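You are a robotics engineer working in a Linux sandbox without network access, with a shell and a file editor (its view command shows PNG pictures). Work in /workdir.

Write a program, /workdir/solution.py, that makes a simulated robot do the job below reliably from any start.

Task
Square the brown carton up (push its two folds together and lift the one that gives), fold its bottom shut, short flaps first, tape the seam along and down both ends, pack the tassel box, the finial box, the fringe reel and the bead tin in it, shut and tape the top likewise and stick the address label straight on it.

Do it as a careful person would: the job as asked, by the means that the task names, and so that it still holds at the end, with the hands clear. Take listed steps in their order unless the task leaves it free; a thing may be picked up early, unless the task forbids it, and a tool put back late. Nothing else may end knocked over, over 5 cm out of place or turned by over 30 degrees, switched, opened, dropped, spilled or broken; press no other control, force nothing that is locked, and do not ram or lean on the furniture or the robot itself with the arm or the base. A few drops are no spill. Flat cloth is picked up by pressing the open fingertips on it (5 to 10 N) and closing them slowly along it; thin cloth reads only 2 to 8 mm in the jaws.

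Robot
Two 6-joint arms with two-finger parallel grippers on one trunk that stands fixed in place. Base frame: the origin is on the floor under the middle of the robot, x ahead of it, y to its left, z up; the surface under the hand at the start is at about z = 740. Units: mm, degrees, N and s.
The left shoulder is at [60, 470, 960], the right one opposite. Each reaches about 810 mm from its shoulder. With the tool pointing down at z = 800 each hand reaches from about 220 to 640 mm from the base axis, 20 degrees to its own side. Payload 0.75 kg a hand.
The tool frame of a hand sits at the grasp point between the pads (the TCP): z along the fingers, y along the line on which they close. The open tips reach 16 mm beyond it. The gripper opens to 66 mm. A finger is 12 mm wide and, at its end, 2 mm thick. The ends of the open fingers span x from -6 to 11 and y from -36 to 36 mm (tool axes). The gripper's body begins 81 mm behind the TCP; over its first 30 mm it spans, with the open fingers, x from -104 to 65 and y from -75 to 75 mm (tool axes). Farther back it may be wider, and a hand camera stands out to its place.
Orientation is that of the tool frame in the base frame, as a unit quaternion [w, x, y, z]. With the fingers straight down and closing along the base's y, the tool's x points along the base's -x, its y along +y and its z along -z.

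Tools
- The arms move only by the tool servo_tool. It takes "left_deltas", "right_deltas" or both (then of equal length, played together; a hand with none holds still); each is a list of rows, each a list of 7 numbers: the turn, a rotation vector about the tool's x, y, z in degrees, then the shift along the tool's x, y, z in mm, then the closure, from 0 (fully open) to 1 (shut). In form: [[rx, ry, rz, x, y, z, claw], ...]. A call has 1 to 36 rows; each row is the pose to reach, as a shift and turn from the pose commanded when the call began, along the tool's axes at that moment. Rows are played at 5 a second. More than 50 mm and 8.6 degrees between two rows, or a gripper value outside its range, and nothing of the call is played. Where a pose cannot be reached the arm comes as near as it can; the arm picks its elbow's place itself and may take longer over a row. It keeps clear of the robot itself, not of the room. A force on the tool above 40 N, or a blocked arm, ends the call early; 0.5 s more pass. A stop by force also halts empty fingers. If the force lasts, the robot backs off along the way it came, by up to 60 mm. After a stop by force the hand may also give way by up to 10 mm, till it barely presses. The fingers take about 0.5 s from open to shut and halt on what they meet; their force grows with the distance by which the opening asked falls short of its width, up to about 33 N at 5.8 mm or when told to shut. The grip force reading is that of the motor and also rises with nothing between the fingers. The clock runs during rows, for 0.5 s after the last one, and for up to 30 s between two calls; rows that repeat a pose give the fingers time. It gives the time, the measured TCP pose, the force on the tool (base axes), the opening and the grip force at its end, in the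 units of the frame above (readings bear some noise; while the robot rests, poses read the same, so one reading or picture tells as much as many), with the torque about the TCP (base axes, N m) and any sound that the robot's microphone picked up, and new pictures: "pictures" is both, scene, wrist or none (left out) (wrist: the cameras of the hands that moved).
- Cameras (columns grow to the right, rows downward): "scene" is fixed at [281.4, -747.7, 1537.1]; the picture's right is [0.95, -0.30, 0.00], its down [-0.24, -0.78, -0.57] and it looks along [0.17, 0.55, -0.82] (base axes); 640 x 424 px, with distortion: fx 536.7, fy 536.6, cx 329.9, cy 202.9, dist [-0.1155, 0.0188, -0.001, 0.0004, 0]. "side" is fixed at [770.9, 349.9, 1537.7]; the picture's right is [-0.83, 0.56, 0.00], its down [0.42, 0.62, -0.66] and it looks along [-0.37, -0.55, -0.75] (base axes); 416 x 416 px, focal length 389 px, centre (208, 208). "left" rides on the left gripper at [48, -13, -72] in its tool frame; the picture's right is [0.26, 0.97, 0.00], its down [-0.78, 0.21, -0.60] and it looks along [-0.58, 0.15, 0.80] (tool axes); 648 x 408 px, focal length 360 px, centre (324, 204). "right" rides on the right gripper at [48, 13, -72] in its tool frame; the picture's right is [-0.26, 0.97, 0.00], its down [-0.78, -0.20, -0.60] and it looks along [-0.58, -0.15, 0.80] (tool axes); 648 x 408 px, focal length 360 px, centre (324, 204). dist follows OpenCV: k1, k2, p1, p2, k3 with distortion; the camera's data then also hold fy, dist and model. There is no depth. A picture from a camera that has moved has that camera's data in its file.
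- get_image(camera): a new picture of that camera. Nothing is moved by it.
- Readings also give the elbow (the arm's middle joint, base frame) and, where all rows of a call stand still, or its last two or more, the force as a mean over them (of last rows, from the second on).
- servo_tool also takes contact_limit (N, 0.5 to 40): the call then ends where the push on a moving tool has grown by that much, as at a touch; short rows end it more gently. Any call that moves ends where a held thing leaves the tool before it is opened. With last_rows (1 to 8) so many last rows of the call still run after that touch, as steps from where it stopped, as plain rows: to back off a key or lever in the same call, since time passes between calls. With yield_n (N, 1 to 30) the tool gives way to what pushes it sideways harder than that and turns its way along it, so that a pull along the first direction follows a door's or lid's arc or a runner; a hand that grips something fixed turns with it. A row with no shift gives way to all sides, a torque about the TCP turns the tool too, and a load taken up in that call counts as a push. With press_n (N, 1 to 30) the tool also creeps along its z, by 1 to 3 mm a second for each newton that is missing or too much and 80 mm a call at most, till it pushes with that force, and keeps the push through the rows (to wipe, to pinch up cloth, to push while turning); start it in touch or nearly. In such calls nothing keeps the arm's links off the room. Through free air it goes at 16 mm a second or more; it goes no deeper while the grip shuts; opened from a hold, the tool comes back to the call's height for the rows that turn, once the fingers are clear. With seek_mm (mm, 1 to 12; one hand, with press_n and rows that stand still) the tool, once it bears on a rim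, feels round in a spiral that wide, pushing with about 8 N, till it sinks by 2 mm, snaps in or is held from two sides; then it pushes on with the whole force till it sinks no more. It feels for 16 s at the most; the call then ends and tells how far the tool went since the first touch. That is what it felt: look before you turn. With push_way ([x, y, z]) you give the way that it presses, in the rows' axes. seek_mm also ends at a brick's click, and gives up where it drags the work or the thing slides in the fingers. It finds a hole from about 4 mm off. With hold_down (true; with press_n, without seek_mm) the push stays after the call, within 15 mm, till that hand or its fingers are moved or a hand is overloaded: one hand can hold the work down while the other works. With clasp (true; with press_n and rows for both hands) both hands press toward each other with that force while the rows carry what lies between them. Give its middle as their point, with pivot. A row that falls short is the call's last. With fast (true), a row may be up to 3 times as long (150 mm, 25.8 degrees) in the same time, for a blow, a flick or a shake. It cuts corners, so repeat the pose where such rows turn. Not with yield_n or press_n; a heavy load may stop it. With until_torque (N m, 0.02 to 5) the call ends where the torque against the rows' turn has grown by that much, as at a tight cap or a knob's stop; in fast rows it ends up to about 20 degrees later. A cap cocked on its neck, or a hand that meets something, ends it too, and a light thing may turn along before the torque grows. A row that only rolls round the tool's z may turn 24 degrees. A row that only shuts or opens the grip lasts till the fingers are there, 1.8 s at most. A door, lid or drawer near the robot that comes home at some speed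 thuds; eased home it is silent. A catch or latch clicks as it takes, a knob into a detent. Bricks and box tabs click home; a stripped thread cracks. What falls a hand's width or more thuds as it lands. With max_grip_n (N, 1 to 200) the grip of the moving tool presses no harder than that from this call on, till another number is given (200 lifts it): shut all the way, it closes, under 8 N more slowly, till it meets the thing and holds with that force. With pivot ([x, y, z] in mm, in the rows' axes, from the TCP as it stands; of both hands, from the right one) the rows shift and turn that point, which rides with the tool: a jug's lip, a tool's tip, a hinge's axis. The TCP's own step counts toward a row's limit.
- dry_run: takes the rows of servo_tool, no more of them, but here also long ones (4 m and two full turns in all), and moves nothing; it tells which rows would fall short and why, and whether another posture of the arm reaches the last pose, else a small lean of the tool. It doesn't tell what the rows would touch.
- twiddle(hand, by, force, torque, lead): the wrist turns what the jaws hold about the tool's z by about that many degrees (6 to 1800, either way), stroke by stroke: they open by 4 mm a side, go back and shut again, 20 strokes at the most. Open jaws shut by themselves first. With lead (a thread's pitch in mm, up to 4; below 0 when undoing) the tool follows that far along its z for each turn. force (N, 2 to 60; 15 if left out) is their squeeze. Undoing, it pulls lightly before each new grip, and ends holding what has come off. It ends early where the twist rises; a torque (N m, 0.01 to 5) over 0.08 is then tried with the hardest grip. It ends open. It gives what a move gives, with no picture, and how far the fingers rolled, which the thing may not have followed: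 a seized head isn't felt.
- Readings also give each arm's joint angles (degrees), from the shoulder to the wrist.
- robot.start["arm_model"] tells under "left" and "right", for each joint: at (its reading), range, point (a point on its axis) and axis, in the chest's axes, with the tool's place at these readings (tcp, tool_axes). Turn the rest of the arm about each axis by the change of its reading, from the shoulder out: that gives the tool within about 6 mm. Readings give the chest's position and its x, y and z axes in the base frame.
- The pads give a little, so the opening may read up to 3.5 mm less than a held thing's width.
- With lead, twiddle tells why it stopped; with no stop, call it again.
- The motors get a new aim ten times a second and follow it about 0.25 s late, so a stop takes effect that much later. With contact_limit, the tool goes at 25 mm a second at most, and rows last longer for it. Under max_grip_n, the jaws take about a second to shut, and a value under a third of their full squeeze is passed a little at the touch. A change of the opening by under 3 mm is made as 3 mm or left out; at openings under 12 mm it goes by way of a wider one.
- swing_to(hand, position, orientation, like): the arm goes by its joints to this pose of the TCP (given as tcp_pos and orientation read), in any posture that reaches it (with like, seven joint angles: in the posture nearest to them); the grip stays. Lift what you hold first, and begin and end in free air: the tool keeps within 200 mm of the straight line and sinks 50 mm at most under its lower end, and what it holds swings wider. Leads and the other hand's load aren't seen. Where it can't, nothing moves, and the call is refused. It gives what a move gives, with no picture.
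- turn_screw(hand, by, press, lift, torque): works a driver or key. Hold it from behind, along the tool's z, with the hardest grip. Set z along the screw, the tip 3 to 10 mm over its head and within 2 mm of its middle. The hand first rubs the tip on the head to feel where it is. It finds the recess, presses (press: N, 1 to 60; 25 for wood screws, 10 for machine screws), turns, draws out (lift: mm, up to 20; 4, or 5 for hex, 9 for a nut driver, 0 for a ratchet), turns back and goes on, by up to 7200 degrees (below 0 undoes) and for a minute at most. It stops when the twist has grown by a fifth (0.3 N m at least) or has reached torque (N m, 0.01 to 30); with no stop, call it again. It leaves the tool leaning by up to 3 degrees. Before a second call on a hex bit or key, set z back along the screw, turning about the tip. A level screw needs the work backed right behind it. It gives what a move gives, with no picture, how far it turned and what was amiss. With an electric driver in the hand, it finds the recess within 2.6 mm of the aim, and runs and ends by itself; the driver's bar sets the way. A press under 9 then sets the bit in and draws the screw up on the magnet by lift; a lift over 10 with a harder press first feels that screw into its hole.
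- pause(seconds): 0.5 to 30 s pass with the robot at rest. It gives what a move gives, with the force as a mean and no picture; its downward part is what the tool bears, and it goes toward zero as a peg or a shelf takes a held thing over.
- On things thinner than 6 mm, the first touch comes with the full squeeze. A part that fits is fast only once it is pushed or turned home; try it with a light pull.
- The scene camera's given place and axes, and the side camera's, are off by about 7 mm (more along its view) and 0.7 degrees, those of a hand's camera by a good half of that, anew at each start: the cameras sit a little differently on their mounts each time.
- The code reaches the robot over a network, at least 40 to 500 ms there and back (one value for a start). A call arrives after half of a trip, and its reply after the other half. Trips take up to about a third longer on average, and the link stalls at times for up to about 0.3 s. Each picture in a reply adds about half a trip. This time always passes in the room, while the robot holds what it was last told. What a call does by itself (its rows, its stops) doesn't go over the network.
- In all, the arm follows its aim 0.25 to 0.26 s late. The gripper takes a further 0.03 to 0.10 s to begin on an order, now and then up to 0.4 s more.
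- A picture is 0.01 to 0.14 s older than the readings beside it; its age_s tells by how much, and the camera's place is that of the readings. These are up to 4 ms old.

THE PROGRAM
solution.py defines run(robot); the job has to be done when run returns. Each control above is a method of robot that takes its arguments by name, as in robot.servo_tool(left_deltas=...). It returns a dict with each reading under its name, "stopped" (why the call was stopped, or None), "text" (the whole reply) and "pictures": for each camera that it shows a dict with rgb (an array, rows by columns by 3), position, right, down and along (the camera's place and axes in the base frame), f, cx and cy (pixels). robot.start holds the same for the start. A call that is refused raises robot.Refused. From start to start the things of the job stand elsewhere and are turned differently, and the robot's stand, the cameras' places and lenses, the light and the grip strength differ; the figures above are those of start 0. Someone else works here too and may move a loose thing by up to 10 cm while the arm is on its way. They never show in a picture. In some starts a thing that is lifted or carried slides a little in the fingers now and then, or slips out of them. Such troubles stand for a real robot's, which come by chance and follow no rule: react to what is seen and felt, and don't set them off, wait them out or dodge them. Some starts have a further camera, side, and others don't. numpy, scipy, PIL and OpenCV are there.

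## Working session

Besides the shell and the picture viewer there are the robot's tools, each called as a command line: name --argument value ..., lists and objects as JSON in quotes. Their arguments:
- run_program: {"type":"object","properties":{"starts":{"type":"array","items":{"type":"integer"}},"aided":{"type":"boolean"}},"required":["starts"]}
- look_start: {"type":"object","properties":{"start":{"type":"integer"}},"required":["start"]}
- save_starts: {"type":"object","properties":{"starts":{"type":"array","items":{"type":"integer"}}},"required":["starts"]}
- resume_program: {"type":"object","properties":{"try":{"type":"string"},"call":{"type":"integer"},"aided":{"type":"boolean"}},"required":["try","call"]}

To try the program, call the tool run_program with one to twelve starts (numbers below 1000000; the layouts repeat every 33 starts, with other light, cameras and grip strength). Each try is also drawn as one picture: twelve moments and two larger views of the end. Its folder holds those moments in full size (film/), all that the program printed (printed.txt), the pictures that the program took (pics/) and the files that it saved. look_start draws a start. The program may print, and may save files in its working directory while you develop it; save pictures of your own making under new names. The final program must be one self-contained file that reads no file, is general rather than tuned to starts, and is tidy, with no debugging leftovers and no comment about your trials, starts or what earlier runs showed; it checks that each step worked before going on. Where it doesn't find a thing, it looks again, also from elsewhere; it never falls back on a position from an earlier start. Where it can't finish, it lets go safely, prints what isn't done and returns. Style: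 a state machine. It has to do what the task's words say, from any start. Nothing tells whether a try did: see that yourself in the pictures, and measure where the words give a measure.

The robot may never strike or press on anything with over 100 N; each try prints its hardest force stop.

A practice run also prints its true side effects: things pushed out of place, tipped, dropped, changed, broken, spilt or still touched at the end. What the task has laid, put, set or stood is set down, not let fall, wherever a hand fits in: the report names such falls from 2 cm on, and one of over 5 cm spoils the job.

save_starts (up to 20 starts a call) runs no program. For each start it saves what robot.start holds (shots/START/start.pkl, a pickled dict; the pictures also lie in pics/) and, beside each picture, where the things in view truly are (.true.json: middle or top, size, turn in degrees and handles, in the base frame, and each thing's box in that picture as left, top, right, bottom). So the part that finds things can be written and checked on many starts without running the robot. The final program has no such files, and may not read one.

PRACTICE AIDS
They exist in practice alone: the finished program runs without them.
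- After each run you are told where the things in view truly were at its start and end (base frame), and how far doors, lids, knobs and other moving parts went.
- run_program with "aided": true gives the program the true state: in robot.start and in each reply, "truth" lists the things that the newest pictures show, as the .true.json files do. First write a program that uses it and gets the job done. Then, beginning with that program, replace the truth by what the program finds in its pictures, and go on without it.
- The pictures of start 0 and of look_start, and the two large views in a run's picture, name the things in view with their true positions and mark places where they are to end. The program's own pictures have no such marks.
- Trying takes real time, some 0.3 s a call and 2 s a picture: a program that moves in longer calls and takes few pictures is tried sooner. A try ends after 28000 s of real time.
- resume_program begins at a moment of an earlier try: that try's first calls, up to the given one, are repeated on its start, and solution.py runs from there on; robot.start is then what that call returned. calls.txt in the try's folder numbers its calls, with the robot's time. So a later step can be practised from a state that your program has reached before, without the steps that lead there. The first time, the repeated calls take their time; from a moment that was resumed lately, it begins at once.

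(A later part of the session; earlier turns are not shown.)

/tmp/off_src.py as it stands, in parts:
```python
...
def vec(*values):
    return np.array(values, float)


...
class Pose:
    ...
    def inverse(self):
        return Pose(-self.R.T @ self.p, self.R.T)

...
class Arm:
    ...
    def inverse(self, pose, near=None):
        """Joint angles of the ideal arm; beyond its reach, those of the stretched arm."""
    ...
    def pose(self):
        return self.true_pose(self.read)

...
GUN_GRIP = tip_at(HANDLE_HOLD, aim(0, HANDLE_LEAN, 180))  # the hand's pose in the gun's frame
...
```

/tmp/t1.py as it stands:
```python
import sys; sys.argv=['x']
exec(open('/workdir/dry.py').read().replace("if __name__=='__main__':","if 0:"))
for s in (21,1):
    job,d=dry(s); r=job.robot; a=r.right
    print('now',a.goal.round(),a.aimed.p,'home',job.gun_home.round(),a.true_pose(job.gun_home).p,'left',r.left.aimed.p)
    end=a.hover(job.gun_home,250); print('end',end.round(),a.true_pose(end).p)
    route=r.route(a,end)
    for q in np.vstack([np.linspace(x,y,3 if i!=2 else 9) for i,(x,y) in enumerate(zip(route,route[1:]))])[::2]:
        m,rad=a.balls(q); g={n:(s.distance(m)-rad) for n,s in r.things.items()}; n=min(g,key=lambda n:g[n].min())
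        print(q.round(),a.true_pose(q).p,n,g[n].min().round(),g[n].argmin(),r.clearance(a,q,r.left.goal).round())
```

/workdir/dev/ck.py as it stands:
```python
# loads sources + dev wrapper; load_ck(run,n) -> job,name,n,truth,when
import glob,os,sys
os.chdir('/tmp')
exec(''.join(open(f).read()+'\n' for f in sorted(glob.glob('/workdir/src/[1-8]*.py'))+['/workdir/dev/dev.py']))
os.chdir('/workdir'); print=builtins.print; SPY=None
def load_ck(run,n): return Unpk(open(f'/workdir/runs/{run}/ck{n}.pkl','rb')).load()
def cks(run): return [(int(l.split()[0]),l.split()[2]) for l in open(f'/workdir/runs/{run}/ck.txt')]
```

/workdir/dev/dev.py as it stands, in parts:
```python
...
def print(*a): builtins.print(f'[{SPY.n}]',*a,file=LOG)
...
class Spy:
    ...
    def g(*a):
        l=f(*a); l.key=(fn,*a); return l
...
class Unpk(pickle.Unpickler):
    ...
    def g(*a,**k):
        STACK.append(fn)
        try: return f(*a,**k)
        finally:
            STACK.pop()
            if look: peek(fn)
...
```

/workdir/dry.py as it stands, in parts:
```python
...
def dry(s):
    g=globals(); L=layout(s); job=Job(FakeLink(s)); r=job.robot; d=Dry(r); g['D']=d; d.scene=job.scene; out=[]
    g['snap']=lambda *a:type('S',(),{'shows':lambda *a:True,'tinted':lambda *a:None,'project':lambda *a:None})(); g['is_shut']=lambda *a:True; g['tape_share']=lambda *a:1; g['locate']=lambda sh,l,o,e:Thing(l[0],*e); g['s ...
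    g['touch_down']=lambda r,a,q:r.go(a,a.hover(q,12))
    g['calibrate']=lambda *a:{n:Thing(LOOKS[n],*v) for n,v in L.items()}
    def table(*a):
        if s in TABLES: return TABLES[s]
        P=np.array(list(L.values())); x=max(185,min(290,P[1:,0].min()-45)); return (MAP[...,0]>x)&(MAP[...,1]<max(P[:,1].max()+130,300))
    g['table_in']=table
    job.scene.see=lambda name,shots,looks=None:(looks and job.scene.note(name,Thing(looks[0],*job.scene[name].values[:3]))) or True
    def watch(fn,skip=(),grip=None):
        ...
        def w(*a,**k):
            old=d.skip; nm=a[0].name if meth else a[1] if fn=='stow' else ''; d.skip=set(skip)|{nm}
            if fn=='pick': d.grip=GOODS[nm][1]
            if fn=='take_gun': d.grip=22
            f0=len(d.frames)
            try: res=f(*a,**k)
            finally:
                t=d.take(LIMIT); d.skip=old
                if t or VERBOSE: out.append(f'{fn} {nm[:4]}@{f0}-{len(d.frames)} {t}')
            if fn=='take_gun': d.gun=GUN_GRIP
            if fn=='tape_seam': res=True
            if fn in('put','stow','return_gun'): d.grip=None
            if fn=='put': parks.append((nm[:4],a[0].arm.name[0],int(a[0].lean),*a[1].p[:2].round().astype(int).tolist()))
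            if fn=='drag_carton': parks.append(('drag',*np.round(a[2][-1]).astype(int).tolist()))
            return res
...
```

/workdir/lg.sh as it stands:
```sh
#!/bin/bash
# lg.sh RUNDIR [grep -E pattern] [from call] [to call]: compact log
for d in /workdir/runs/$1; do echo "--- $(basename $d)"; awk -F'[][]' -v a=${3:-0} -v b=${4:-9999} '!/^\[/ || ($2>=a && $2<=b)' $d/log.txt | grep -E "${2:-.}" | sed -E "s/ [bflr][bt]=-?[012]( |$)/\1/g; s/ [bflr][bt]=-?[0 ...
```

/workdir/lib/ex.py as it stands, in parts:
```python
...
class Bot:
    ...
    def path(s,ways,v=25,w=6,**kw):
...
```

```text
truly, at the end (base frame, mm): brown carton middle [448.0, -98.0, 792.0], turned -45.0 degrees; address label middle [540.0, 30.0, 815.0], turned -90.0 degrees; brown carton left top flap middle [329.0, -103.0, 838.0], turned to 91.1 degrees (shut 90.0, open 0.0); brown carton back top flap middle [353.0, -188.0, 843.0], turned to 90.3 degrees (shut 90.0, open 0.0); brown carton front top flap middle [418.0, -128.0, 843.0], turned to 90.3 degrees (shut 90.0, open 0.0); brown carton left wall middle [299.0, -72.0, 792.0], turned to 91.3 degrees (shut 90.0, open 0.0); brown carton back wall middle [323.0, -218.0, 792.0], turned to 88.7 degrees (shut 90.0, open 0.0); brown carton right top flap middle [442.0, -213.0, 839.0], turned to 90.2 degrees (shut 90.0, open 0.0); brown carton right wall middle [472.0, -244.0, 792.0], turned to 91.3 degrees (shut 90.0, open 0.0); label feeder middle [566.0, 30.0, 777.0], turned -90.0 degrees; red tape gun middle [468.0, -638.0, 769.0], turned 2.0 degrees
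truly, parts that move: brown carton back wall turns from 90 (shut) to 0 (open) degrees: 178 at the start, 45 to 178 on the way, 88.7 at the end; brown carton back bottom flap turns from 90 (shut) to 0 (open) degrees: 0 at the start, 0 to 90.3 on the way, 90.1 at the end; brown carton right wall turns from 90 (shut) to 0 (open) degrees: 2 at the start, 2 to 135 on the way, 91.3 at the end; brown carton right bottom flap turns from 90 (shut) to 0 (open) degrees: -0 at the start, -0 to 159.1 on the way, 89.7 at the end; brown carton front bottom flap turns from 90 (shut) to 0 (open) degrees: 0 at the start, 0 to 90.3 on the way, 90.1 at the end; brown carton back top flap turns from 90 (shut) to 0 (open) degrees: 0 at the start, -4.4 to 90.3 on the way, 90.3 at the end; brown carton left wall turns from 90 (shut) to 0 (open) degrees: 2 at the start, 2 to 135 on the way, 91.3 at the end; brown carton left bottom flap turns from 90 (shut) to 0 (open) degrees: 0 at the start, 0 to 167.3 on the way, 89.8 at the end

start 13: the program ran to its end; ended at 1279 s after 537 calls; force stops 0; side effects: none; picture: runs/070_start13/film.png
truly, at the start (base frame, mm): brown carton middle [443.0, -169.0, 742.0], turned -89.0 degrees; tassel box middle [393.0, 243.0, 755.0], turned -72.0 degrees; brown carton inside top [398.0, -169.0, 828.0], turned -89.0 degrees; finial box middle [361.0, 32.0, 757.0], turned -76.0 degrees; fringe reel middle [445.0, 4.0, 759.0], turned -127.0 degrees; bead tin middle [447.0, 101.0, 757.0], turned -93.0 degrees; address label middle [576.0, 50.0, 815.0], turned -71.0 degrees; brown carton left bottom flap middle [352.0, -135.0, 749.0], turned to 0.0 degrees (shut 90.0, open 0.0); brown carton front bottom flap middle [349.0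, -170.0, 742.0], turned to 0.0 degrees (shut 90.0, open 0.0); brown carton left wall middle [442.0, -134.0, 749.0], turned to 2.0 degrees (shut 90.0, open 0.0); brown carton back bottom flap middle [351.0, -340.0, 752.0], turned to 0.0 degrees (shut 90.0, open 0.0); brown carton back wall middle [444.0, -339.0, 752.0], turned to 178.0 degrees (shut 90.0, open 0.0); brown carton left top flap middle [532.0, -133.0, 749.0], turned to 0.0 degrees (shut 90.0, open 0.0); brown carton right bottom flap middle [355.0, -375.0, 745.0], turned to -0.0 degrees (shut 90.0, open 0.0); brown carton front top flap middle [536.0, -168.0, 742.0], turned to 0.0 degrees (shut 90.0, open 0.0); brown carton right wall middle [445.0, -374.0, 745.0], turned to 2.0 degrees (shut 90.0, open 0.0)
truly, at the end (base frame, mm): brown carton middle [446.0, -141.0, 792.0], turned -49.0 degrees; address label middle [404.0, -160.0, 845.0], turned -139.0 degrees; brown carton left top flap middle [327.0, -138.0, 838.0], turned to 91.7 degrees (shut 90.0, open 0.0); brown carton right top flap middle [432.0, -255.0, 839.0], turned to 90.0 degrees (shut 90.0, open 0.0); brown carton left wall middle [299.0, -105.0, 792.0], turned to 91.6 degrees (shut 90.0, open 0.0); brown carton back top flap middle [345.0, -224.0, 843.0], turned to 90.2 degrees (shut 90.0, open 0.0); brown carton front top flap middle [414.0, -170.0, 843.0], turned to 90.3 degrees (shut 90.0, open 0.0); brown carton right wall middle [459.0, -289.0, 792.0], turned to 91.6 degrees (shut 90.0, open 0.0); brown carton back wall middle [312.0, -252.0, 792.0], turned to 88.4 degrees (shut 90.0, open 0.0); label feeder middle [601.0, 58.0, 777.0], turned -71.0 degrees; red tape gun middle [535.0, -611.0, 769.0], turned 21.0 degrees;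 brown carton back bottom flap middle [345.0, -224.0, 742.0], turned to 90.0 degrees (shut 90.0, open 0.0)
truly, parts that move: brown carton left bottom flap turns from 90 (shut) to 0 (open) degrees: 0 at the start, 0 to 167.5 on the way, 89.8 at the end; brown carton front bottom flap turns from 90 (shut) to 0 (open) degrees: 0 at the start, 0 to 90.3 on the way, 90.1 at the end; brown carton left wall turns from 90 (shut) to 0 (open) degrees: 2 at the start, 2 to 135 on the way, 91.6 at the end; brown carton back bottom flap turns from 90 (shut) to 0 (open) degrees: 0 at the start, 0 to 90.3 on the way, 90 at the end; brown carton back wall turns from 90 (shut) to 0 (open) degrees: 178 at the start, 45 to 178 on the way, 88.4 at the end; brown carton left top flap turns from 90 (shut) to 0 (open) degrees: 0 at the start, 0 to 167.4 on the way, 91.7 at the end; brown carton right bottom flap turns from 90 (shut) to 0 (open) degrees: -0 at the start, -0 to 159 on the way, 89.7 at the end; brown carton front top flap turns from 90 (shut) to 0 (open) degrees: 0 at the start, 0 to 90.3 on the way, 90.3 at the end

start 14: the program ran to its end; ended at 1306 s after 580 calls; force stops 0; side effects: order back top is still touched; order front top is still touched; picture: runs/070_start14/film.png
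truly, at the start (base frame, mm): brown carton middle [402.0, -228.0, 742.0], turned -81.0 degrees; tassel box middle [303.0, -23.0, 755.0], turned -83.0 degrees; brown carton inside top [358.0, -236.0, 828.0], turned -81.0 degrees; finial box middle [299.0, 90.0, 757.0], turned -127.0 degrees; fringe reel middle [419.0, -32.0, 759.0], turned 16.0 degrees; bead tin middle [392.0, 109.0, 757.0], turned -77.0 degrees; address label middle [541.0, 40.0, 815.0], turned -122.0 degrees; brown carton back wall middle [430.0, -396.0, 752.0], turned to 178.0 degrees (shut 90.0, open 0.0); brown carton left wall middle [396.0, -194.0, 749.0], turned to 2.0 degrees (shut 90.0, open 0.0); brown carton front top flap middle [495.0, -213.0, 742.0], turned to 0.0 degrees (shut 90.0, open 0.0); brown carton back top flap middle [522.0, -381.0, 752.0], turned to 0.0 degrees (shut 90.0, open 0.0); brown carton front bottom flap middle [310.0, -244.0, 742.0], turned to 0.0 degrees (shut 90.0, open 0.0); brown carton back bottom flap middle [337.0, -411.0, 752.0], turned to 0.0 degrees (shut 90.0, open 0.0); brown carton left top flap middle [485.0, -179.0, 749.0], turned to 0.0 degrees (shut 90.0, open 0.0); brown carton right wall middle [436.0, -431.0, 745.0], turned to 2.0 degrees (shut 90.0, open 0.0); brown carton left bottom flap middle [308.0, -208.0, 749.0], turned to 0.0 degrees (shut 90.0, open 0.0)
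truly, at the end (base frame, mm): brown carton middle [459.0, -101.0, 792.0], turned -46.0 degrees; address label middle [541.0, 40.0, 815.0], turned -122.0 degrees; brown carton left top flap middle [340.0, -104.0, 838.0], turned to 91.4 degrees (shut 90.0, open 0.0); brown carton back top flap middle [362.0, -189.0, 843.0], turned to 90.3 degrees (shut 90.0, open 0.0); brown carton front top flap middle [428.0, -131.0, 843.0], turned to 90.3 degrees (shut 90.0, open 0.0); brown carton left wall middle [310.0, -72.0, 792.0], turned to 91.2 degrees (shut 90.0, open 0.0); brown carton back wall middle [331.0, -219.0, 792.0], turned to 88.8 degrees (shut 90.0, open 0.0); brown carton right top flap middle [450.0, -216.0, 839.0], turned to 90.0 degrees (shut 90.0, open 0.0); brown carton right wall middle [480.0, -247.0, 792.0], turned to 91.2 degrees (shut 90.0, open 0.0); label feeder middle [563.0, 26.0, 777.0], turned -122.0 degrees; red tape gun middle [489.0, -590.0, 769.0], turned 26.0 degrees
truly, parts that move: brown carton back wall turns from 90 (shut) to 0 (open) degrees: 178 at the start, 45 to 178 on the way, 88.8 at the end; brown carton left wall turns from 90 (shut) to 0 (open) degrees: 2 at the start, 2 to 135 on the way, 91.2 at the end; brown carton front top flap turns from 90 (shut) to 0 (open) degrees: 0 at the start, -0.2 to 90.3 on the way, 90.3 at the end; brown carton back top flap turns from 90 (shut) to 0 (open) degrees: 0 at the start, -2.5 to 90.3 on the way, 90.3 at the end; brown carton front bottom flap turns from 90 (shut) to 0 (open) degrees: 0 at the start, 0 to 90.3 on the way, 90.1 at the end; brown carton back bottom flap turns from 90 (shut) to 0 (open) degrees: 0 at the start, 0 to 90.3 on the way, 90.2 at the end; brown carton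 left top flap turns from 90 (shut) to 0 (open) degrees: 0 at the start, 0 to 167.3 on the way, 91.4 at the end; brown carton right wall turns from 90 (shut) to 0 (open) degrees: 2 at the start, 2 to 135 on the way, 91.2 at the end
```

```bash
cd /workdir; ./lg.sh '070_*' 'Not done|is done|^\[[0-9]+\] [a-z_]+: |tape_share|tape_seam (True|False)|CRASH|LIMIT|END|REFUSED|stopped|thud' | sed 's/tape_seam/ts/; s/tape_share/sh/; s/\(0\.[0-9][0-9]\)[0-9]*/\1/' | tr '\n' ';' | sed 's/--- /\n/g; s/  */ /g' | cut -c1-700
```

```text
070_start10;166 ts False;181 sh 0.93;214 ts False;229 sh 0.93;262 ts False;277 sh 0.93;310 ts False;325 sh 1.0;345 sh 1.0;477 ts True;491 sh 1.0;519 The job is done.;519 END t=1240 top 389 -156 138 bb=90 bt=90 fb=90 ft=90 lb=90 lt=92 lw=92 rb=90 rt=90;
070_start12;30 ! put stopped in row 4 left hand: the held thing left the tool; ;30 make_room: the left hand has lost what it held;183 ts False;197 sh 0.89;231 ts False;246 sh 0.93;280 ts False;295 sh 0.93;329 ts False;344 sh 0.93;344 Not done: the tape on the cartons bottom is not whole.;364 sh 0.66;364 sh 0.17;380 ! pick stopped in row 3 left hand: the held thing left the tool; ;380 pack: the left hand has lost what it held;512 ts False;526 sh 0.89;560 ts False;574 sh 0.89;581 LIMIT;
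070_start13;174 ts False;189 sh 0.89;222 ts False;237 sh 0.93;270 ts False;285 sh 0.93;318 ts False;333 sh 0.93;333 Not done: the tape on the cartons bottom is not whole.;353 sh 0.66;353 sh 0.27;484 ts True;498 sh 1.0;537 The job is done.;537 END t=1278 top 379 -196 131 bb=90 bt=90 fb=90 ft=90 lb=90 lt=92 lw=92 rb=90 rt=90;
070_start14;186 ts False;201 sh 0.89;234 ts False;249 sh 0.93;282 ts False;349 ts False;364 sh 0.93;364 Not done: the tape on the cartons bottom is not whole.;384 sh 0.66;384 sh 0.24;515 ts False;529 sh 0.93;561 ts False;575 sh 0.93;581 LIMIT;
070_start19;143 ts False;157 sh 0.72;189 ts False;203 sh 0.93;235 ts False;249 sh 0.93;281 ts False;295 sh 0.93;295 Not done: the tape on the cartons bottom is not whole.;315 sh 0.66;315 sh 0.24;448 ts False;461 sh 0.89;492 ts False;505 sh 0.93;539 ts False;552 sh 0.93;581 LIMIT;582 LIMIT;
070_start2;186 ts False;200 sh 0.93;236 ts False;250 sh 0.93;285 ts False;299 sh 0.93;331 ts False;345 sh 0.93;345 Not done: the tape on the cartons bottom is not whole.;365 sh 0.66;365 sh 0.17;497 ts False;511 sh 1.0;558 ts False;572 sh 1.0;581 LIMIT;
070_start20;157 ts False;172 sh 0.89;187 ! take_gun stopped in row 2 right hand: the force on the tool passed its limit at 41 N the readings are from after the stop; ;187 tape: stopped in row 2 right hand: the force on the tool passed its limit at 41 N the readings are from after the stop; ;218 sh 0.89;252 ts False;267 sh 0.93;301 ts False;315 sh 0.93;349 ts False;364 sh 0.93;364 Not done: the tape on the cartons bottom is not whole.;384 sh 0.66;384 sh 0.17;501 ! take_gun stopped in row 2 right hand: the force on the tool passed its limit at 43 N the readings are from after the stop; ;501 tape: stopped in row 2 right hand: the force on the tool passed its limit at 43 N the readings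 are from 
070_start21;163 ts True;178 sh 1.0;198 sh 1.0;198 sh 0.10;314 ! take_gun stopped in row 6 right hand: the held thing left the tool; ;314 tape: the right hand has lost what it held;419 ts True;431 sh 1.0;455 The job is done.;455 END t=1016 top 380 -154 135 bb=90 bt=90 fb=90 ft=90 lb=90 lt=92 lw=92 rb=90 rt=90;
070_start4;129 REFUSED swing_to it found no way there; nothing moved;131 stand_up: the right arm cannot swing: it found no way there; nothing moved;151 stand_up: the left arm cannot reach 342. 64. 909.;167 stand_up: the left arm cannot reach 362. 72. 902.;183 stand_up: the left arm cannot reach 361. 72. 902.;199 stand_up: the left arm cannot reach 363. 72. 902.;213 Not done: the job from the step stand_up at the cartons bottom on cannot stand the carton on its top.;219 END t=364 lying 355 -51 101 bb=40 lb=-18 lw=84;
070_start6;166 ts False;179 sh 0.89;211 ts False;224 sh 0.93;259 ts False;272 sh 0.93;304 ts True;317 sh 1.0;337 sh 1.0;337 sh 0.13;471 ts False;485 sh 0.89;517 ts False;531 sh 0.89;566 ts False;580 sh 0.89;581 LIMIT;
070_start7;158 ts False;171 sh 0.89;205 ts False;220 sh 0.89;256 ts False;269 sh 0.89;302 ts False;315 sh 0.89;315 Not done: the tape on the cartons bottom is not whole.;335 sh 0.5;335 sh 0.0;471 ts False;485 sh 0.93;522 ts False;537 sh 0.93;558 ! take_gun heard: thud stopped in row 11 right hand: the held thing left the tool; ;558 tape: the right hand has lost what it held;581 LIMIT;
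070_start8;177 ts False;192 sh 0.89;226 ts False;241 sh 0.89;275 ts False;290 sh 0.89;327 ts False;342 sh 0.89;342 Not done: the tape on the cartons bottom is not whole.;362 sh 0.5;362 sh 0.10;494 ts False;508 sh 0.89;542 ts False;556 sh 0.93;581 LIMIT;582 LIMIT;
```

```bash
cd /workdir; cat dev/t2.py; ./lg.sh '070_start10' 'heard|tape_seam|wall_tilts' | cut -c1-200 | head -24
```

```text
exec(open('/workdir/dev/ck.py').read())
for d in sorted(glob.glob('/workdir/runs/'+sys.argv[1])):
    run=os.path.basename(d); C=cks(run); log=open(d+'/log.txt').read().split('\n')
    for (a,s0),(n,s1) in zip(C,C[1:]):
        if s0=='tape' and s1=='put_gun_back' and n>a+15:
            job,_,_,T,W=load_ck(run,n); g=T.get('red tape gun'); arm=job.robot.right
            grip=tip_at(HANDLE_HOLD,aim(0,HANDLE_LEAN,180)); P=arm.pose@grip.inverse()
            L=[(int(l[1:l.index(']')]),l) for l in log if l.startswith('[')]
            snd=''.join(''.join(w[0] for w in l.split('heard: ')[1].strip("']").split(', '))+'.' for k,l in L if a<k<=n and 'heard' in l)
            share=[l.split()[-1][:4] for k,l in L if k>n and 'tape_share' in l][:1]
            G=job.gun_home.place; q=gun_grip(arm,G)[1]; tw=azimuth((G.R.T@arm.true_pose(q).R)[:,2])
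            print(run[4:],n,job.end[:3],'twist %.0f'%tw,'age',n-W.get('red tape gun',0),'off',P.R.T@(vec(*g['centre'])-P.p),'tilt',g.get('tilt'),'pred %.1f'%np.degrees(np.arccos(P.R[2,2])),snd,share)
--- 070_start10
139 wall_tilts 144 18
150 wall_tilts 144 18
153 ! tape_seam heard: rip
154 ! tape_seam heard: rip
157 ! tape_seam heard: rip rip rip
159 ! tape_seam heard: rip rip rip rip
161 ! tape_seam heard: rip
164 ! tape_seam heard: snap
166 after tape_seam: bottom 386 -160 135 bb=90 fb=90 lb=92 lw=92 rb=90
166 tape_seam False
187 wall_tilts 144 18
198 wall_tilts 144 18
201 ! tape_seam heard: rip
202 ! tape_seam heard: rip
205 ! tape_seam heard: rip rip rip
207 ! tape_seam heard: rip rip rip rip
212 ! tape_seam heard: snap
214 after tape_seam: bottom 387 -160 135 bb=90 fb=90 lb=92 lw=92 rb=90
214 tape_seam False
235 wall_tilts 144 18
246 wall_tilts 144 18
249 ! tape_seam heard: rip
253 ! tape_seam heard: rip rip rip
```

```bash
cd /workdir; cat dev/t1.py dev/t4.py mv.py; cat > dev/t2.py <<'EOF'
exec(open('/workdir/dev/ck.py').read())
for d in sorted(glob.glob('/workdir/runs/'+sys.argv[1])):
    run=os.path.basename(d); C=cks(run); log=open(d+'/log.txt').read().split('\n')
    for (a,s0),(n,s1) in zip(C,C[1:]):
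        if s0=='tape' and s1=='put_gun_back' and n>a+15:
            job,_,_,T,W=load_ck(run,n); g=T.get('red tape gun'); arm=job.robot.right
            P=arm.pose@GUN_GRIP.inverse()
            L=[(int(l[1:l.index(']')]),l) for l in log if l.startswith('[')]
            snd=' '.join(f'{k-n}'+''.join(w[0] for w in l.split('heard: ')[1].strip("']").split(', ')) for k,l in L if a<k<=n and 'heard' in l)
            share=[l.split()[-1][:4] for k,l in L if k>n and 'tape_share' in l][:1]; wt=[l.split('wall_tilts')[1] for k,l in L if a<=k<=n and 'wall_tilts' in l][:1]
            print(run[9:],n,job.end[:3],*wt,'off',P.R.T@(vec(*g['centre'])-P.p),'dtilt %.1f'%(g.get('tilt')-np.degrees(np.arccos(P.R[2,2]))),snd,*share)
EOF
python3 dev/t2.py '070_*'
```

```text
# t1.py RUN.. : tape passes, right-hand lag/turn in the seam's axes
import sys; sys.path.insert(0,'/workdir'); from mv import *
from scipy.spatial.transform import Rotation as Ro
exec(''.join(open(f).read()+'\n' for f in sorted(glob.glob('/workdir/src/[12]*.py'))))
for run in sys.argv[1:]:
    run,*rng=run.split(':'); a,b=map(int,rng) if rng else (0,999)
    log=open(f'/workdir/runs/{run}/log.txt').read().split('\n'); heard={int(l[1:l.index(']')]):l.split('heard: ')[1].strip("']") for l in log if 'heard' in l}
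    print('---',run); last=0
    for r in recs(run):
        if r[0]=='move' and a<=r[1]<=b and r[2] and r[2][-1]=='tape_seam':
            d=r[4]['right']; l=r[4]['left']; R=rot_z(-131)
            print(r[1],'L',r[3]%1000,'lag',I(R@d['lag']),'turn',I(R@d['turn']),'F',I(R@d['F']),'g%.1f'%d['gap'],'q',I(d['q']),'| l lag',I(R@l['lag']),' '.join(heard.get(k,'') for k in range(last+1 if last else r[1],r[1]+1)))
        if r[0]=='move': last=r[1]
# t4.py RUN:call .. : rectified views of the seam with the votes
exec(open('/workdir/dev/off.py').read())
rows=[]
for a in sys.argv[1:]:
    run,n=a.split(':'); n=int(n); S,sees=load_run(run); see=[s for s in sees if s[1]==n and s[2]=='carton'][-1]; shots=[S[k] for k in see[3]]
    look=look_of(see[4][0]); t=locate(shots,[look],others_of(see),see[5][:3]); seam=seam_of(stance_of(look.up,*t.values[:4]))
    s=np.arange(-185,185.,.6)[None,:]+np.zeros((200,1)); y=np.linspace(60,-60,200)[:,None]+0*s; e=LENGTH/2+CARD
    P=seam(np.stack([np.clip(s,-e,e),y,CARD-np.maximum(np.abs(s)-e,0)],-1))
    rows.append(np.hstack([(sh.colours(sh.project(P))[...,::-1]*255).astype(np.uint8) for sh in shots]))
    print(a,tape_share(shots,seam),[round(float(unit(seam.inverse()(sh.camera().p)-(k*e,0,-25))[0]*k),2) for sh in shots for k in (-1,1)])
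cv2.imwrite('/workdir/v/a.png',np.vstack(rows))
# mv.py RUNDIR first last [hands]: the recorded moves
import sys,pickle,glob,numpy as np
np.set_printoptions(precision=0,suppress=True,linewidth=200)
def recs(run):
    f=open(f"/workdir/runs/{run}/moves.pkl",'rb'); out=[]
    while True:
        try: out.append(pickle.load(f))
        except EOFError: return out
I=lambda v:' '.join(f'{x:.0f}' for x in v)
if __name__=='__main__':
    a,b=map(int,sys.argv[2:4]); H=sys.argv[4] if len(sys.argv)>4 else 'lr'
    for r in recs(sys.argv[1]):
        if r[0]=='move' and a<=r[1]<=b:
            print(r[1],r[2][-1][:9] if r[2] else '',*(f"| {h[0]} {I(d['tip'])} lag {I(d['lag'])} F {I(d['F'])} g{d['gap']:.1f}" for h,d in r[4].items() if h[0] in H))
10 166 bot  (144, 18) off [ 5.7 -7.3  6.4] dtilt -3.9 -13r -12r -9rrr -7rrrr -5r -2s 0.93
10 214 bot  (144, 18) off [ 6.1 -5.7  6.5] dtilt -4.1 -13r -12r -9rrr -7rrrr -2s 0.93
10 262 bot  (144, 18) off [ 5.3 -5.2  6.3] dtilt -3.5 -13r -9rrr -7rrrr -2s 0.93
10 310 bot  (144, 18) off [ 5.3 -4.1  8.5] dtilt -4.3 -12r -11r -9rrr -7rrrr -4r -2s 1.0
10 477 top  (144, 18) off [ 6.4 -6.5  4.4] dtilt -1.7 -13rsr -12r -11r -9rrr -7rrr -5r -4r -2srs 1.0
12 183 bot  (144, 18) off [ 2.5 -4.2  3.7] dtilt -4.1 -13r -12r -9rrrr -7rrr -2s 0.89
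12 231 bot  (144, 18) off [-0.2 -5.2  4.5] dtilt -2.7 -13r -12r -9rrrr -7rrr -5r -2s 0.93
12 280 bot  (144, 18) off [ 1.  -5.6  3.7] dtilt -3.3 -13r -9srrrr -7rrr -2s 0.93
12 329 bot  (144, 18) off [-1.7 -6.6  9.2] dtilt -8.3 -13r -12r -9rrr -7rrr -5r -2s 0.93
12 512 top  (144, 18) off [ 2.3 -7.9  6.1] dtilt -3.1 -13rsr -11r -9rrr -8r -7rrr -2s 0.89
12 560 top  (144, 18) off [ 8.6 -7.6  2. ] dtilt -1.1 -13rr -12sr -11rr -9rrr -7rrrr -2s 0.89
13 174 bot  (144, 18) off [ 0.4 -6.8  1.8] dtilt -2.6 -13r -12r -9rrrr -7rrr -2s 0.89
13 222 bot  (144, 18) off [ 0.5 -7.3  2.2] dtilt -2.0 -13r -12r -11r -9rrrr -7rrr -5r -2s 0.93
13 270 bot  (144, 18) off [ 1.4 -7.7  2.4] dtilt -2.4 -13r -12r -9rrrr -7rrr -2s 0.93
13 318 bot  (144, 18) off [-0.4 -6.5  4.6] dtilt -6.3 -13r -12r -11r -9rrr -7rrr -2s 0.93
13 484 top  (144, 18) off [ 2.2 -9.3  2.5] dtilt -1.8 -13rsr -12r -9rrrr -7rrr -5r -4r -2s 1.0
14 186 bot  (144, 18) off [ 2.8  5.4 -2.9] dtilt -4.2 -13r -11r -9rrrr -7rrr -2s 0.89
14 234 bot  (144, 18) off [ 1.2  5.8 -3.6] dtilt -2.8 -13r -11rr -9rrr -7rrr -5r -2s 0.93
14 282 bot  (144, 18) off [ 2.1  6.  -4.4] dtilt -1.5 -13r -11r -9rrrr -7rrr -2s 0.93
14 349 bot  (144, 18) off [-1.5  3.1  2. ] dtilt -10.1 -11r -9rrr -7rrrr -2s 0.93
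14 515 top  (144, 18) off [ 1.4  4.  -2.9] dtilt -2.9 -13rsr -11r -9rrrr -7rrr -5r -2s 0.93
14 561 top  (144, 18) off [ 0.6  4.  -2.3] dtilt -3.2 -13rsr -12r -9rrr -7rrr -5r -2s 0.93
19 143 bot  (144, 18) off [ 4.3  2.4 14.4] dtilt -6.9 -11r -9rrr -7rrsr -2s 0.72
19 189 bot  (144, 18) off [11.5  0.8  9.7] dtilt -1.9 -12r -11r -9rrrr -7rrrr -5r -2s 0.93
19 235 bot  (144, 18) off [ 7.   3.2 12.4] dtilt -5.4 -9rrr -7rrs 0.93
19 281 bot  (144, 18) off [ 8.2  0.2 12.3] dtilt -4.3 -11r -9rrr -7rrrr -5r -2s 0.93
19 448 top  (144, 18) off [8.5 2.  8.9] dtilt 0.2 -13r -11sr -9rrr -7rrr -2s 0.89
19 492 top  (144, 18) off [11.3  0.  10. ] dtilt -0.8 -13r -12sr -11r -9rrr -7rrrr -5r -3sr -2s 0.93
19 539 top  (144, 18) off [ 6.8  0.3 12.3] dtilt -4.6 -13r -11sr -9r -7s 0.93
2 186 bot  (144, 18) off [ 7.4 -8.8  0.5] dtilt -1.0 -12r -9rrr -7rrrr -5r -4r -2s 0.93
2 236 bot  (144, 18) off [ 4.9 -7.3  4.5] dtilt -3.7 -11r -9rrr -7rs 0.93
2 285 bot  (144, 18) off [ 2.8 -7.2 -2.4] dtilt 0.8 -12r -9rrrr -7rrr -2s 0.93
2 331 bot  (144, 18) off [ 1.  -8.  -0.4] dtilt -1.3 -11r -9rrrr -7rrr -2s 0.93
2 497 top  (144, 18) off [ 9.3 -9.8  0.5] dtilt -1.5 -12r -11rr -9rrr -7rrr -5r -2s 1.0
2 558 top  (144, 18) off [ 7.1 -9.4  0.6] dtilt -1.0 -13r -11sr -9rrrr -7rrr -5r -2s 1.0
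20 157 bot  (144, 18) off [ 1.1 -2.1  8.1] dtilt -6.0 -13r -12r -11r -9rrr -7rrr -2s 0.89
20 252 bot  (144, 18) off [ 1.8 -2.8  5.9] dtilt -5.0 -13r -12r -11r -9rrr -7rrr -5r -2s 0.93
20 301 bot  (144, 18) off [ 1.1 -1.9  2.4] dtilt -1.3 -13r -12r -11r -9rrr -7rrr -5r -2s 0.93
20 349 bot  (144, 18) off [ 4.2 -3.6  5.4] dtilt -4.4 -12r -11r -9rr -7rrrr -5r -2s 0.93
21 163 bot  (144, 18) off [ 1.6 -8.5 -1.8] dtilt 0.3 -13r -12r -9rrrr -7rrr -5r -4r -2s 1.0
21 419 top  (144, 18) off [ 8.  -9.3 -4.2] dtilt 2.4 -13rsr -12r -9rrrr -7rrr -5r -4r -3sr -2s 1.0
6 166 bot  (144, 18) off [ 1.8 -2.3  0.9] dtilt -4.9 -13r -12r -9rrrr -7rrr -2s 0.89
6 211 bot  (144, 18) off [ 4.9 -2.7 -0.4] dtilt -3.8 -13r -12r -9rrrr -7rrr -5r -2s 0.93
6 259 bot  (144, 18) off [ 2.4 -1.6 -0.3] dtilt -2.4 -13r -9rrrr -7rrr -2s 0.93
6 304 bot  (144, 18) off [ 6.7 -2.9 -0.3] dtilt -3.4 -13r -11r -9rrrr -7rrr -5r -4r -2s 1.0
6 471 top  (144, 18) off [ 2.4 -3.7  2.7] dtilt -6.9 -13rsr -12r -9rrr -7rrrr -2s 0.89
6 517 top  (144, 18) off [ 5.7 -3.9 -0.1] dtilt -3.1 -13rsr -12r -9rrr -7rrrr -2s 0.89
6 566 top  (144, 18) off [ 1.2 -3.  -0.6] dtilt -2.4 -13rsr -9rrrr -7rr -2s 0.89
7 158 bot  (144, 18) off [ -3.3  -2.5 -10. ] dtilt 3.1 -13r -11r -9rr -7rrr -2s 0.89
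7 205 bot  (144, 18) off [11.5 -6.9 -2.7] dtilt 0.1 -12r -11r -9rrrr -7rrr -2s 0.89
7 256 bot  (144, 18) off [ 4.  -2.5 -5.3] dtilt 1.4 -11r -9rrr -7rrr -2s 0.89
7 302 bot  (144, 18) off [ 2.3 -3.5 -3.7] dtilt 0.6 -11r -9rrrr -7rrr -2s 0.89
7 471 top  (144, 18) off [ 9.8 -1.8 -8.1] dtilt 2.0 -13r -11sr -10r -9rrr -7rrr -5r -2s 0.93
7 522 top  (144, 18) off [ 9.9 -5.8  9.4] dtilt -3.8 -13rr -12sr -11r -9rs 0.93
8 177 bot  (144, 18) off [-0.8 -8.4 11.2] dtilt -8.8 -13r -11r -9rrr -7rrrr -2s 0.89
8 226 bot  (144, 18) off [ 0.7 -8.1  5.7] dtilt -1.9 -13r -12r -9rrrr -7rrr -2s 0.89
8 275 bot  (144, 18) off [ 5.5 -9.2  5.5] dtilt -1.1 -13r -9r -7s 0.89
8 327 bot  (144, 18) off [ -4.5 -10.8  15.1] dtilt -12.2 -13r -11r -9rrr -7rrrr -2s 0.89
8 494 top  (144, 18) off [ 1.  -8.5  7.5] dtilt -4.7 -13rsr -12r -9rrrr -7rrr -2s 0.89
8 542 top  (144, 18) off [-0.1 -9.8  7.2] dtilt -4.0 -13rsr -12r -9rrrr -7rrr -5r -2s 0.93
```

```bash
cd /workdir; python3 dev/t1.py 070_start13:159:175 070_start21:149:164 2>&1 | cut -c1-170; ./lg.sh '068_start18' 'tape_seam' | head -12; python3 dev/t1.py 068_start18:120:150 | cut -c1-170; cat dev/x2.py; grep -n "def tape_seam" -A45 runs/068_start18/solution.py 2>/dev/null | head -60; ls runs/068_start18 | head -20
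```

```text
--- 070_start13
159 L 533 lag 0 0 -3 turn 0 -0 -0 F 8 11 -13 g21.7 q 6 11 64 32 74 -34 | l lag -2 -8 -0 
160 L 538 lag 0 2 -1 turn 0 0 0 F -2 -2 1 g21.7 q -7 36 66 58 81 -47 | l lag -2 -8 -0 
161 L 418 lag 7 -1 1 turn 0 -0 0 F 8 10 -6 g22.0 q -6 36 66 60 83 -44 | l lag -1 -9 -0 rip
162 L 538 lag 6 0 -0 turn 0 -0 0 F 11 12 -7 g22.0 q -8 41 58 64 90 -37 | l lag -1 -9 -0 rip
163 L 538 lag -1 0 -3 turn 0 -1 0 F -16 -13 -3 g22.0 q -6 33 63 61 87 -36 | l lag -1 -9 -0 
164 L 538 lag -2 1 -4 turn 1 0 0 F -5 -13 2 g22.0 q 25 -4 89 11 51 -26 | l lag -1 -9 -0 
165 L 426 lag -1 -0 0 turn -0 0 0 F -2 -6 2 g21.7 q 47 -8 95 -13 48 3 | l lag -2 -8 -0 rip, rip, rip, rip
166 L 538 lag -0 1 -0 turn 0 0 0 F -1 -4 2 g21.7 q 47 -8 96 -13 48 3 | l lag -1 -3 2 
167 L 431 lag -3 0 -3 turn 0 0 0 F -8 9 -10 g21.7 q 74 2 86 -35 60 34 | l lag -1 -3 1 rip, rip, rip
168 L 538 lag -0 1 -1 turn 0 -0 0 F -17 9 -5 g21.7 q 100 45 59 -77 95 28 | l lag -1 -3 1 
169 L 434 lag -5 -0 -2 turn 0 1 -0 F 17 -7 -6 g22.0 q 99 44 62 -77 94 30 | l lag -0 -3 1 
170 L 538 lag -8 -0 2 turn 1 2 -1 F 19 -10 -6 g22.0 q 98 41 67 -74 90 35 | l lag -0 -3 2 
171 L 439 lag -10 0 1 turn 1 2 -1 F 17 -9 -6 g22.0 q 97 38 70 -72 88 39 | l lag -0 -3 1 
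172 L 440 lag -3 1 -3 turn 0 0 -0 F 1 11 -16 g22.0 q 40 -1 62 -2 74 -6 | l lag 0 -1 -5 snap
--- 070_start21
149 L 538 lag -0 1 -0 turn 0 0 0 F -2 -2 1 g21.8 q -8 35 66 62 80 -44 | l lag -2 -9 1 
150 L 418 lag 8 -0 1 turn 0 -1 1 F 10 11 -6 g22.1 q -8 36 66 64 82 -41 | l lag -2 -9 1 rip
151 L 538 lag 7 0 1 turn 0 -0 1 F 12 12 -6 g22.1 q -9 41 57 68 89 -33 | l lag -1 -9 1 rip
152 L 538 lag -0 -1 -2 turn 0 -1 -0 F -15 -13 -1 g22.1 q -8 33 63 65 86 -34 | l lag -1 -8 1 
153 L 538 lag 2 -1 -2 turn 0 -0 0 F -4 -12 1 g21.8 q 24 -4 90 14 50 -21 | l lag -1 -9 1 
154 L 426 lag -0 -1 1 turn -0 -0 -0 F -1 -6 4 g21.8 q 45 -8 96 -10 46 8 | l lag -1 -9 1 rip, rip, rip, rip
155 L 538 lag 1 -2 2 turn -0 0 0 F 0 -6 4 g21.8 q 46 -8 96 -10 46 8 | l lag -0 -2 3 
156 L 431 lag -1 2 -3 turn 1 0 0 F -8 10 -10 g21.8 q 72 2 86 -31 59 38 | l lag -2 -3 3 rip, rip, rip
157 L 538 lag 0 1 -2 turn 0 -0 0 F -16 10 -6 g21.8 q 98 45 57 -73 94 32 | l lag -2 -3 2 
158 L 434 lag -3 -0 -2 turn 0 1 -0 F 18 -9 -7 g21.8 q 97 44 61 -74 93 33 | l lag 0 -2 2 rip
159 L 538 lag -6 0 3 turn 0 2 -0 F 21 -9 -6 g22.4 q 96 41 66 -70 89 38 | l lag 0 -2 2 rip
160 L 439 lag -9 -0 4 turn 1 2 -1 F 18 -10 -6 g22.4 q 95 39 69 -69 87 41 | l lag 0 -2 2 
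161 L 440 lag -2 -1 -2 turn 0 0 -0 F 1 11 -16 g22.1 q 39 -1 62 1 72 -2 | l lag -1 -4 -5 snap
--- 068_start18
133 ! tape_seam heard: rip
134 ! tape_seam heard: rip
135 ! tape_seam heard: rip
137 ! tape_seam heard: rip rip rip
139 ! tape_seam heard: rip rip rip
141 ! tape_seam heard: rip
142 ! tape_seam heard: rip
143 ! tape_seam heard: rip
144 ! tape_seam heard: snap
146 after tape_seam: bottom 399 -166 135 bb=90 fb=90 lb=91 lw=92 rb=90
292 ! tape_seam heard: rip snap rip
--- 068_start18
131 L 523 lag -1 -0 -0 turn -0 -0 0 F 13 15 -16 g21.8 q -1 30 34 41 92 -27 | l lag -2 -11 2 
132 L 528 lag 1 1 0 turn 0 1 0 F -2 -2 -1 g21.8 q -7 38 61 56 82 -44 | l lag -2 -11 2 
133 L 371 lag 3 0 -0 turn 0 0 0 F 8 11 -7 g22.0 q -6 39 60 58 84 -41 | l lag -2 -11 2 rip
134 L 528 lag 2 -0 -1 turn 0 0 0 F 11 13 -7 g22.0 q -8 45 51 62 91 -33 | l lag -1 -11 2 rip
135 L 528 lag -1 -1 -3 turn 0 -1 0 F -17 -15 -2 g22.0 q -6 36 57 60 88 -34 | l lag -1 -10 2 rip
136 L 528 lag 0 -2 -4 turn 0 -0 0 F -5 -14 2 g22.0 q 24 -1 86 12 53 -27 | l lag -1 -10 2 
137 L 378 lag 0 -2 2 turn -0 -0 -0 F 1 -8 6 g22.0 q 45 -7 94 -10 48 -0 | l lag -1 -10 2 rip, rip, rip
138 L 528 lag 1 -1 2 turn -0 -0 -0 F -1 -7 4 g22.0 q 45 -7 94 -10 48 -0 | l lag -2 -1 3 
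139 L 383 lag -2 -0 -2 turn 0 0 0 F -7 9 -9 g22.0 q 72 1 87 -31 58 30 | l lag -2 -1 3 rip, rip, rip
140 L 528 lag 2 1 -3 turn 0 -0 0 F -16 10 -4 g21.8 q 99 44 60 -75 94 30 | l lag -2 -1 3 
141 L 386 lag -2 1 -2 turn 0 1 -0 F 19 -7 -7 g21.8 q 98 43 63 -76 94 31 | l lag -1 -1 2 rip
142 L 528 lag -3 0 2 turn 0 1 -0 F 20 -8 -6 g22.0 q 97 40 68 -72 90 36 | l lag -1 -1 3 rip
143 L 389 lag -3 1 2 turn 0 2 -0 F 20 -9 -6 g22.0 q 96 38 71 -70 87 39 | l lag -0 -1 3 rip
144 L 390 lag -1 -5 -1 turn -0 0 0 F 2 12 -17 g22.0 q 38 2 59 1 75 -9 | l lag -1 -1 -5 snap
def look_truth():
    for c in ('scene','side'):
        if c in SPY.start['pictures']: SPY.get_image(camera=c)
    return SPY.fresh()
def gun_err(robot,grip,tag):
    T=look_truth(); g=T.get('red tape gun'); P=robot.right.pose@grip.inverse()
    if not g: return print(tag,'gun not in view')
    d=P.R.T@(vec(*g['centre'])-P.p)
    print('G',tag,g['centre'],g['yaw'],'off',d,'tilt',g.get('tilt'),'pred %.1f'%np.degrees(np.arccos(P.R[2,2])),'gap %.1f'%robot.right.gap,'lag',robot.right.lag,'Fz %.0f'%robot.right.force[2])
def exp(job):
    global HANDLE_LEAN
    robot=job.robot; arm=robot.right
    _m=Robot.move
    def mv(s,*a,**k):
        _m(s,*a,**k)
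        if STACK[-1:]==['take_gun'] and arm.pose.p[2]<765: gun_err(robot,tip_at(HANDLE_HOLD,aim(0,HANDLE_LEAN,180)),'low')
    Robot.move=mv
    for HANDLE_LEAN in (48,45,51):
        grip=job.fetch_gun(); seam=seam_of(stance_of('bottom',392,-160,131))
        robot.travel(right=[roller_way(seam,grip,-20,140,85)]); gun_err(robot,grip,f'UP{HANDLE_LEAN}')
        job.lay_gun_down()
    raise Stop
exp.__name__='exp'; Job.make_room=exp
1358:def tape_seam(robot, seam, grip):
1359-    """One strip: up the right end, along the seam and down the left end, where lifting the gun cuts it.
1360-
1361-    The gun twists in the fingers unless it pushes lengthwise, so it is turned in the air at each edge.
1362-    """
1363-    def roller(*spec):
1364-        return roller_way(seam, grip, *spec)
1365-
1366-    left, right = robot.left, robot.right
1367-    wall, leg, top = LENGTH / 2 + CARD + ROLLER_RADIUS, -50, ROLLER_RADIUS
1368-    robot.travel(right=[roller(-175, 90, 110), roller(-wall, leg, 132), roller(0, top, 80), roller(wall, leg, 28)])
1369-    robot.go(right, roller(-165, 0, 125), roller(-150, leg, 132))
1370-    holding = left.pose((0, 0, TIP))
1371-    robot.move({"right": roller(-wall, leg, 132)}, {"right": roller(-wall, leg, 132, 0, WALL_PRESS), "rows": 4},
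1372-               {"right": roller(-wall, -34, 136, 0, WALL_PRESS)}, speed=30)
1373-    robot.go(right, roller(-wall, 0, 144, 0, WALL_PRESS), speed=30)
1374-    robot.go(right, roller(-126, 14, 144, 0, 2.5), roller(-116, 26, 138), speed=30)
1375-    along = seam.R[:, 0]
1376-    seam = seam.shifted(along * 0.6 * np.clip((left.pose((0, 0, TIP)) - holding) @ along, -12, 12))
1377-    robot.go(right, roller(-112, 27, 84), roller(-111, 23, 84))
1378-    robot.move({"right": roller(-111, top, 84, 90, 6), "rows": 5}, {"rows": 2},
1379-               {"right": roller(-10, top, 80, 90, 6, 0.5)}, speed=40)
1380-    longer = (seam.inverse() @ right.pose @ grip.inverse())(ROLLER)[2] - top - CARD / 2
1381-    grip = grip.shifted(vec(-np.clip(longer, -6, 6), 0, 0))
1382-    robot.go(left, hold_way(seam, 30, ASTRIDE), steady_way(seam, 30), steady_way(seam, 0), speed=100)
1383-    robot.move({"left": steady_way(seam, 0, 22), "rows": 3}, {"right": roller(110, top, 78, 90, 7, 0.5)},
1384-               {"right": roller(128, 9, 78, 90, 7, 0.5)}, {"right": roller(146, 6, 78)}, speed=40)
1385-    robot.go(right, roller(146, -4, 18))
1386-    robot.move({"right": roller(wall, -4, 18), "rows": 2},
1387-               {"right": roller(wall, -4, 18, 180, WALL_PRESS), "left": steady_way(seam, 0, 22, 2), "rows": 5}, {"rows": 2}, speed=30)
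1388-    robot.go(right, roller(wall, -34, 24, 180, WALL_PRESS), speed=30)
1389-    robot.move({"right": roller(wall, leg, 28, 180, WALL_PRESS)}, {"rows": 2}, speed=30)
1390-    robot.move({"right": roller(148, leg + 5, 32), "left": steady_way(seam, 0, 10), "rows": 3},
1391-               {"right": roller(168, -20, 45)}, {"right": roller(165, 45, 55)}, {"right": roller(90, 110, 70)},
1392-               {"right": roller(-20, 140, 85), "left": steady_way(seam, 80)}, speed=120)
1393-
1394-
1395-def return_gun(robot, gun):
1396-    arm = robot.right
1397-    _, q = gun_grip(arm, gun)
1398-    robot.reach({"right": Way(arm.hover(q, 250))})
1399-    robot.go(arm, *(arm.hover(q, height) for height in (120, 60, 25)), speed=120)
1400-    robot.go(arm, arm.hover(q, 0), speed=30)
1401-    let_go(robot, arm, OPENING)
1402-    robot.go(arm, *(arm.hover(q, height) for height in (25, 60, 120, 200)), speed=120)
1403-
calls.txt
ck.txt
ck0.pkl
ck100.pkl
ck121.pkl
ck146.pkl
ck152.pkl
ck156.pkl
ck173.pkl
ck176.pkl
ck195.pkl
ck210.pkl
ck225.pkl
ck23.pkl
ck244.pkl
ck256.pkl
ck279.pkl
ck305.pkl
ck311.pkl
ck314.pkl
```

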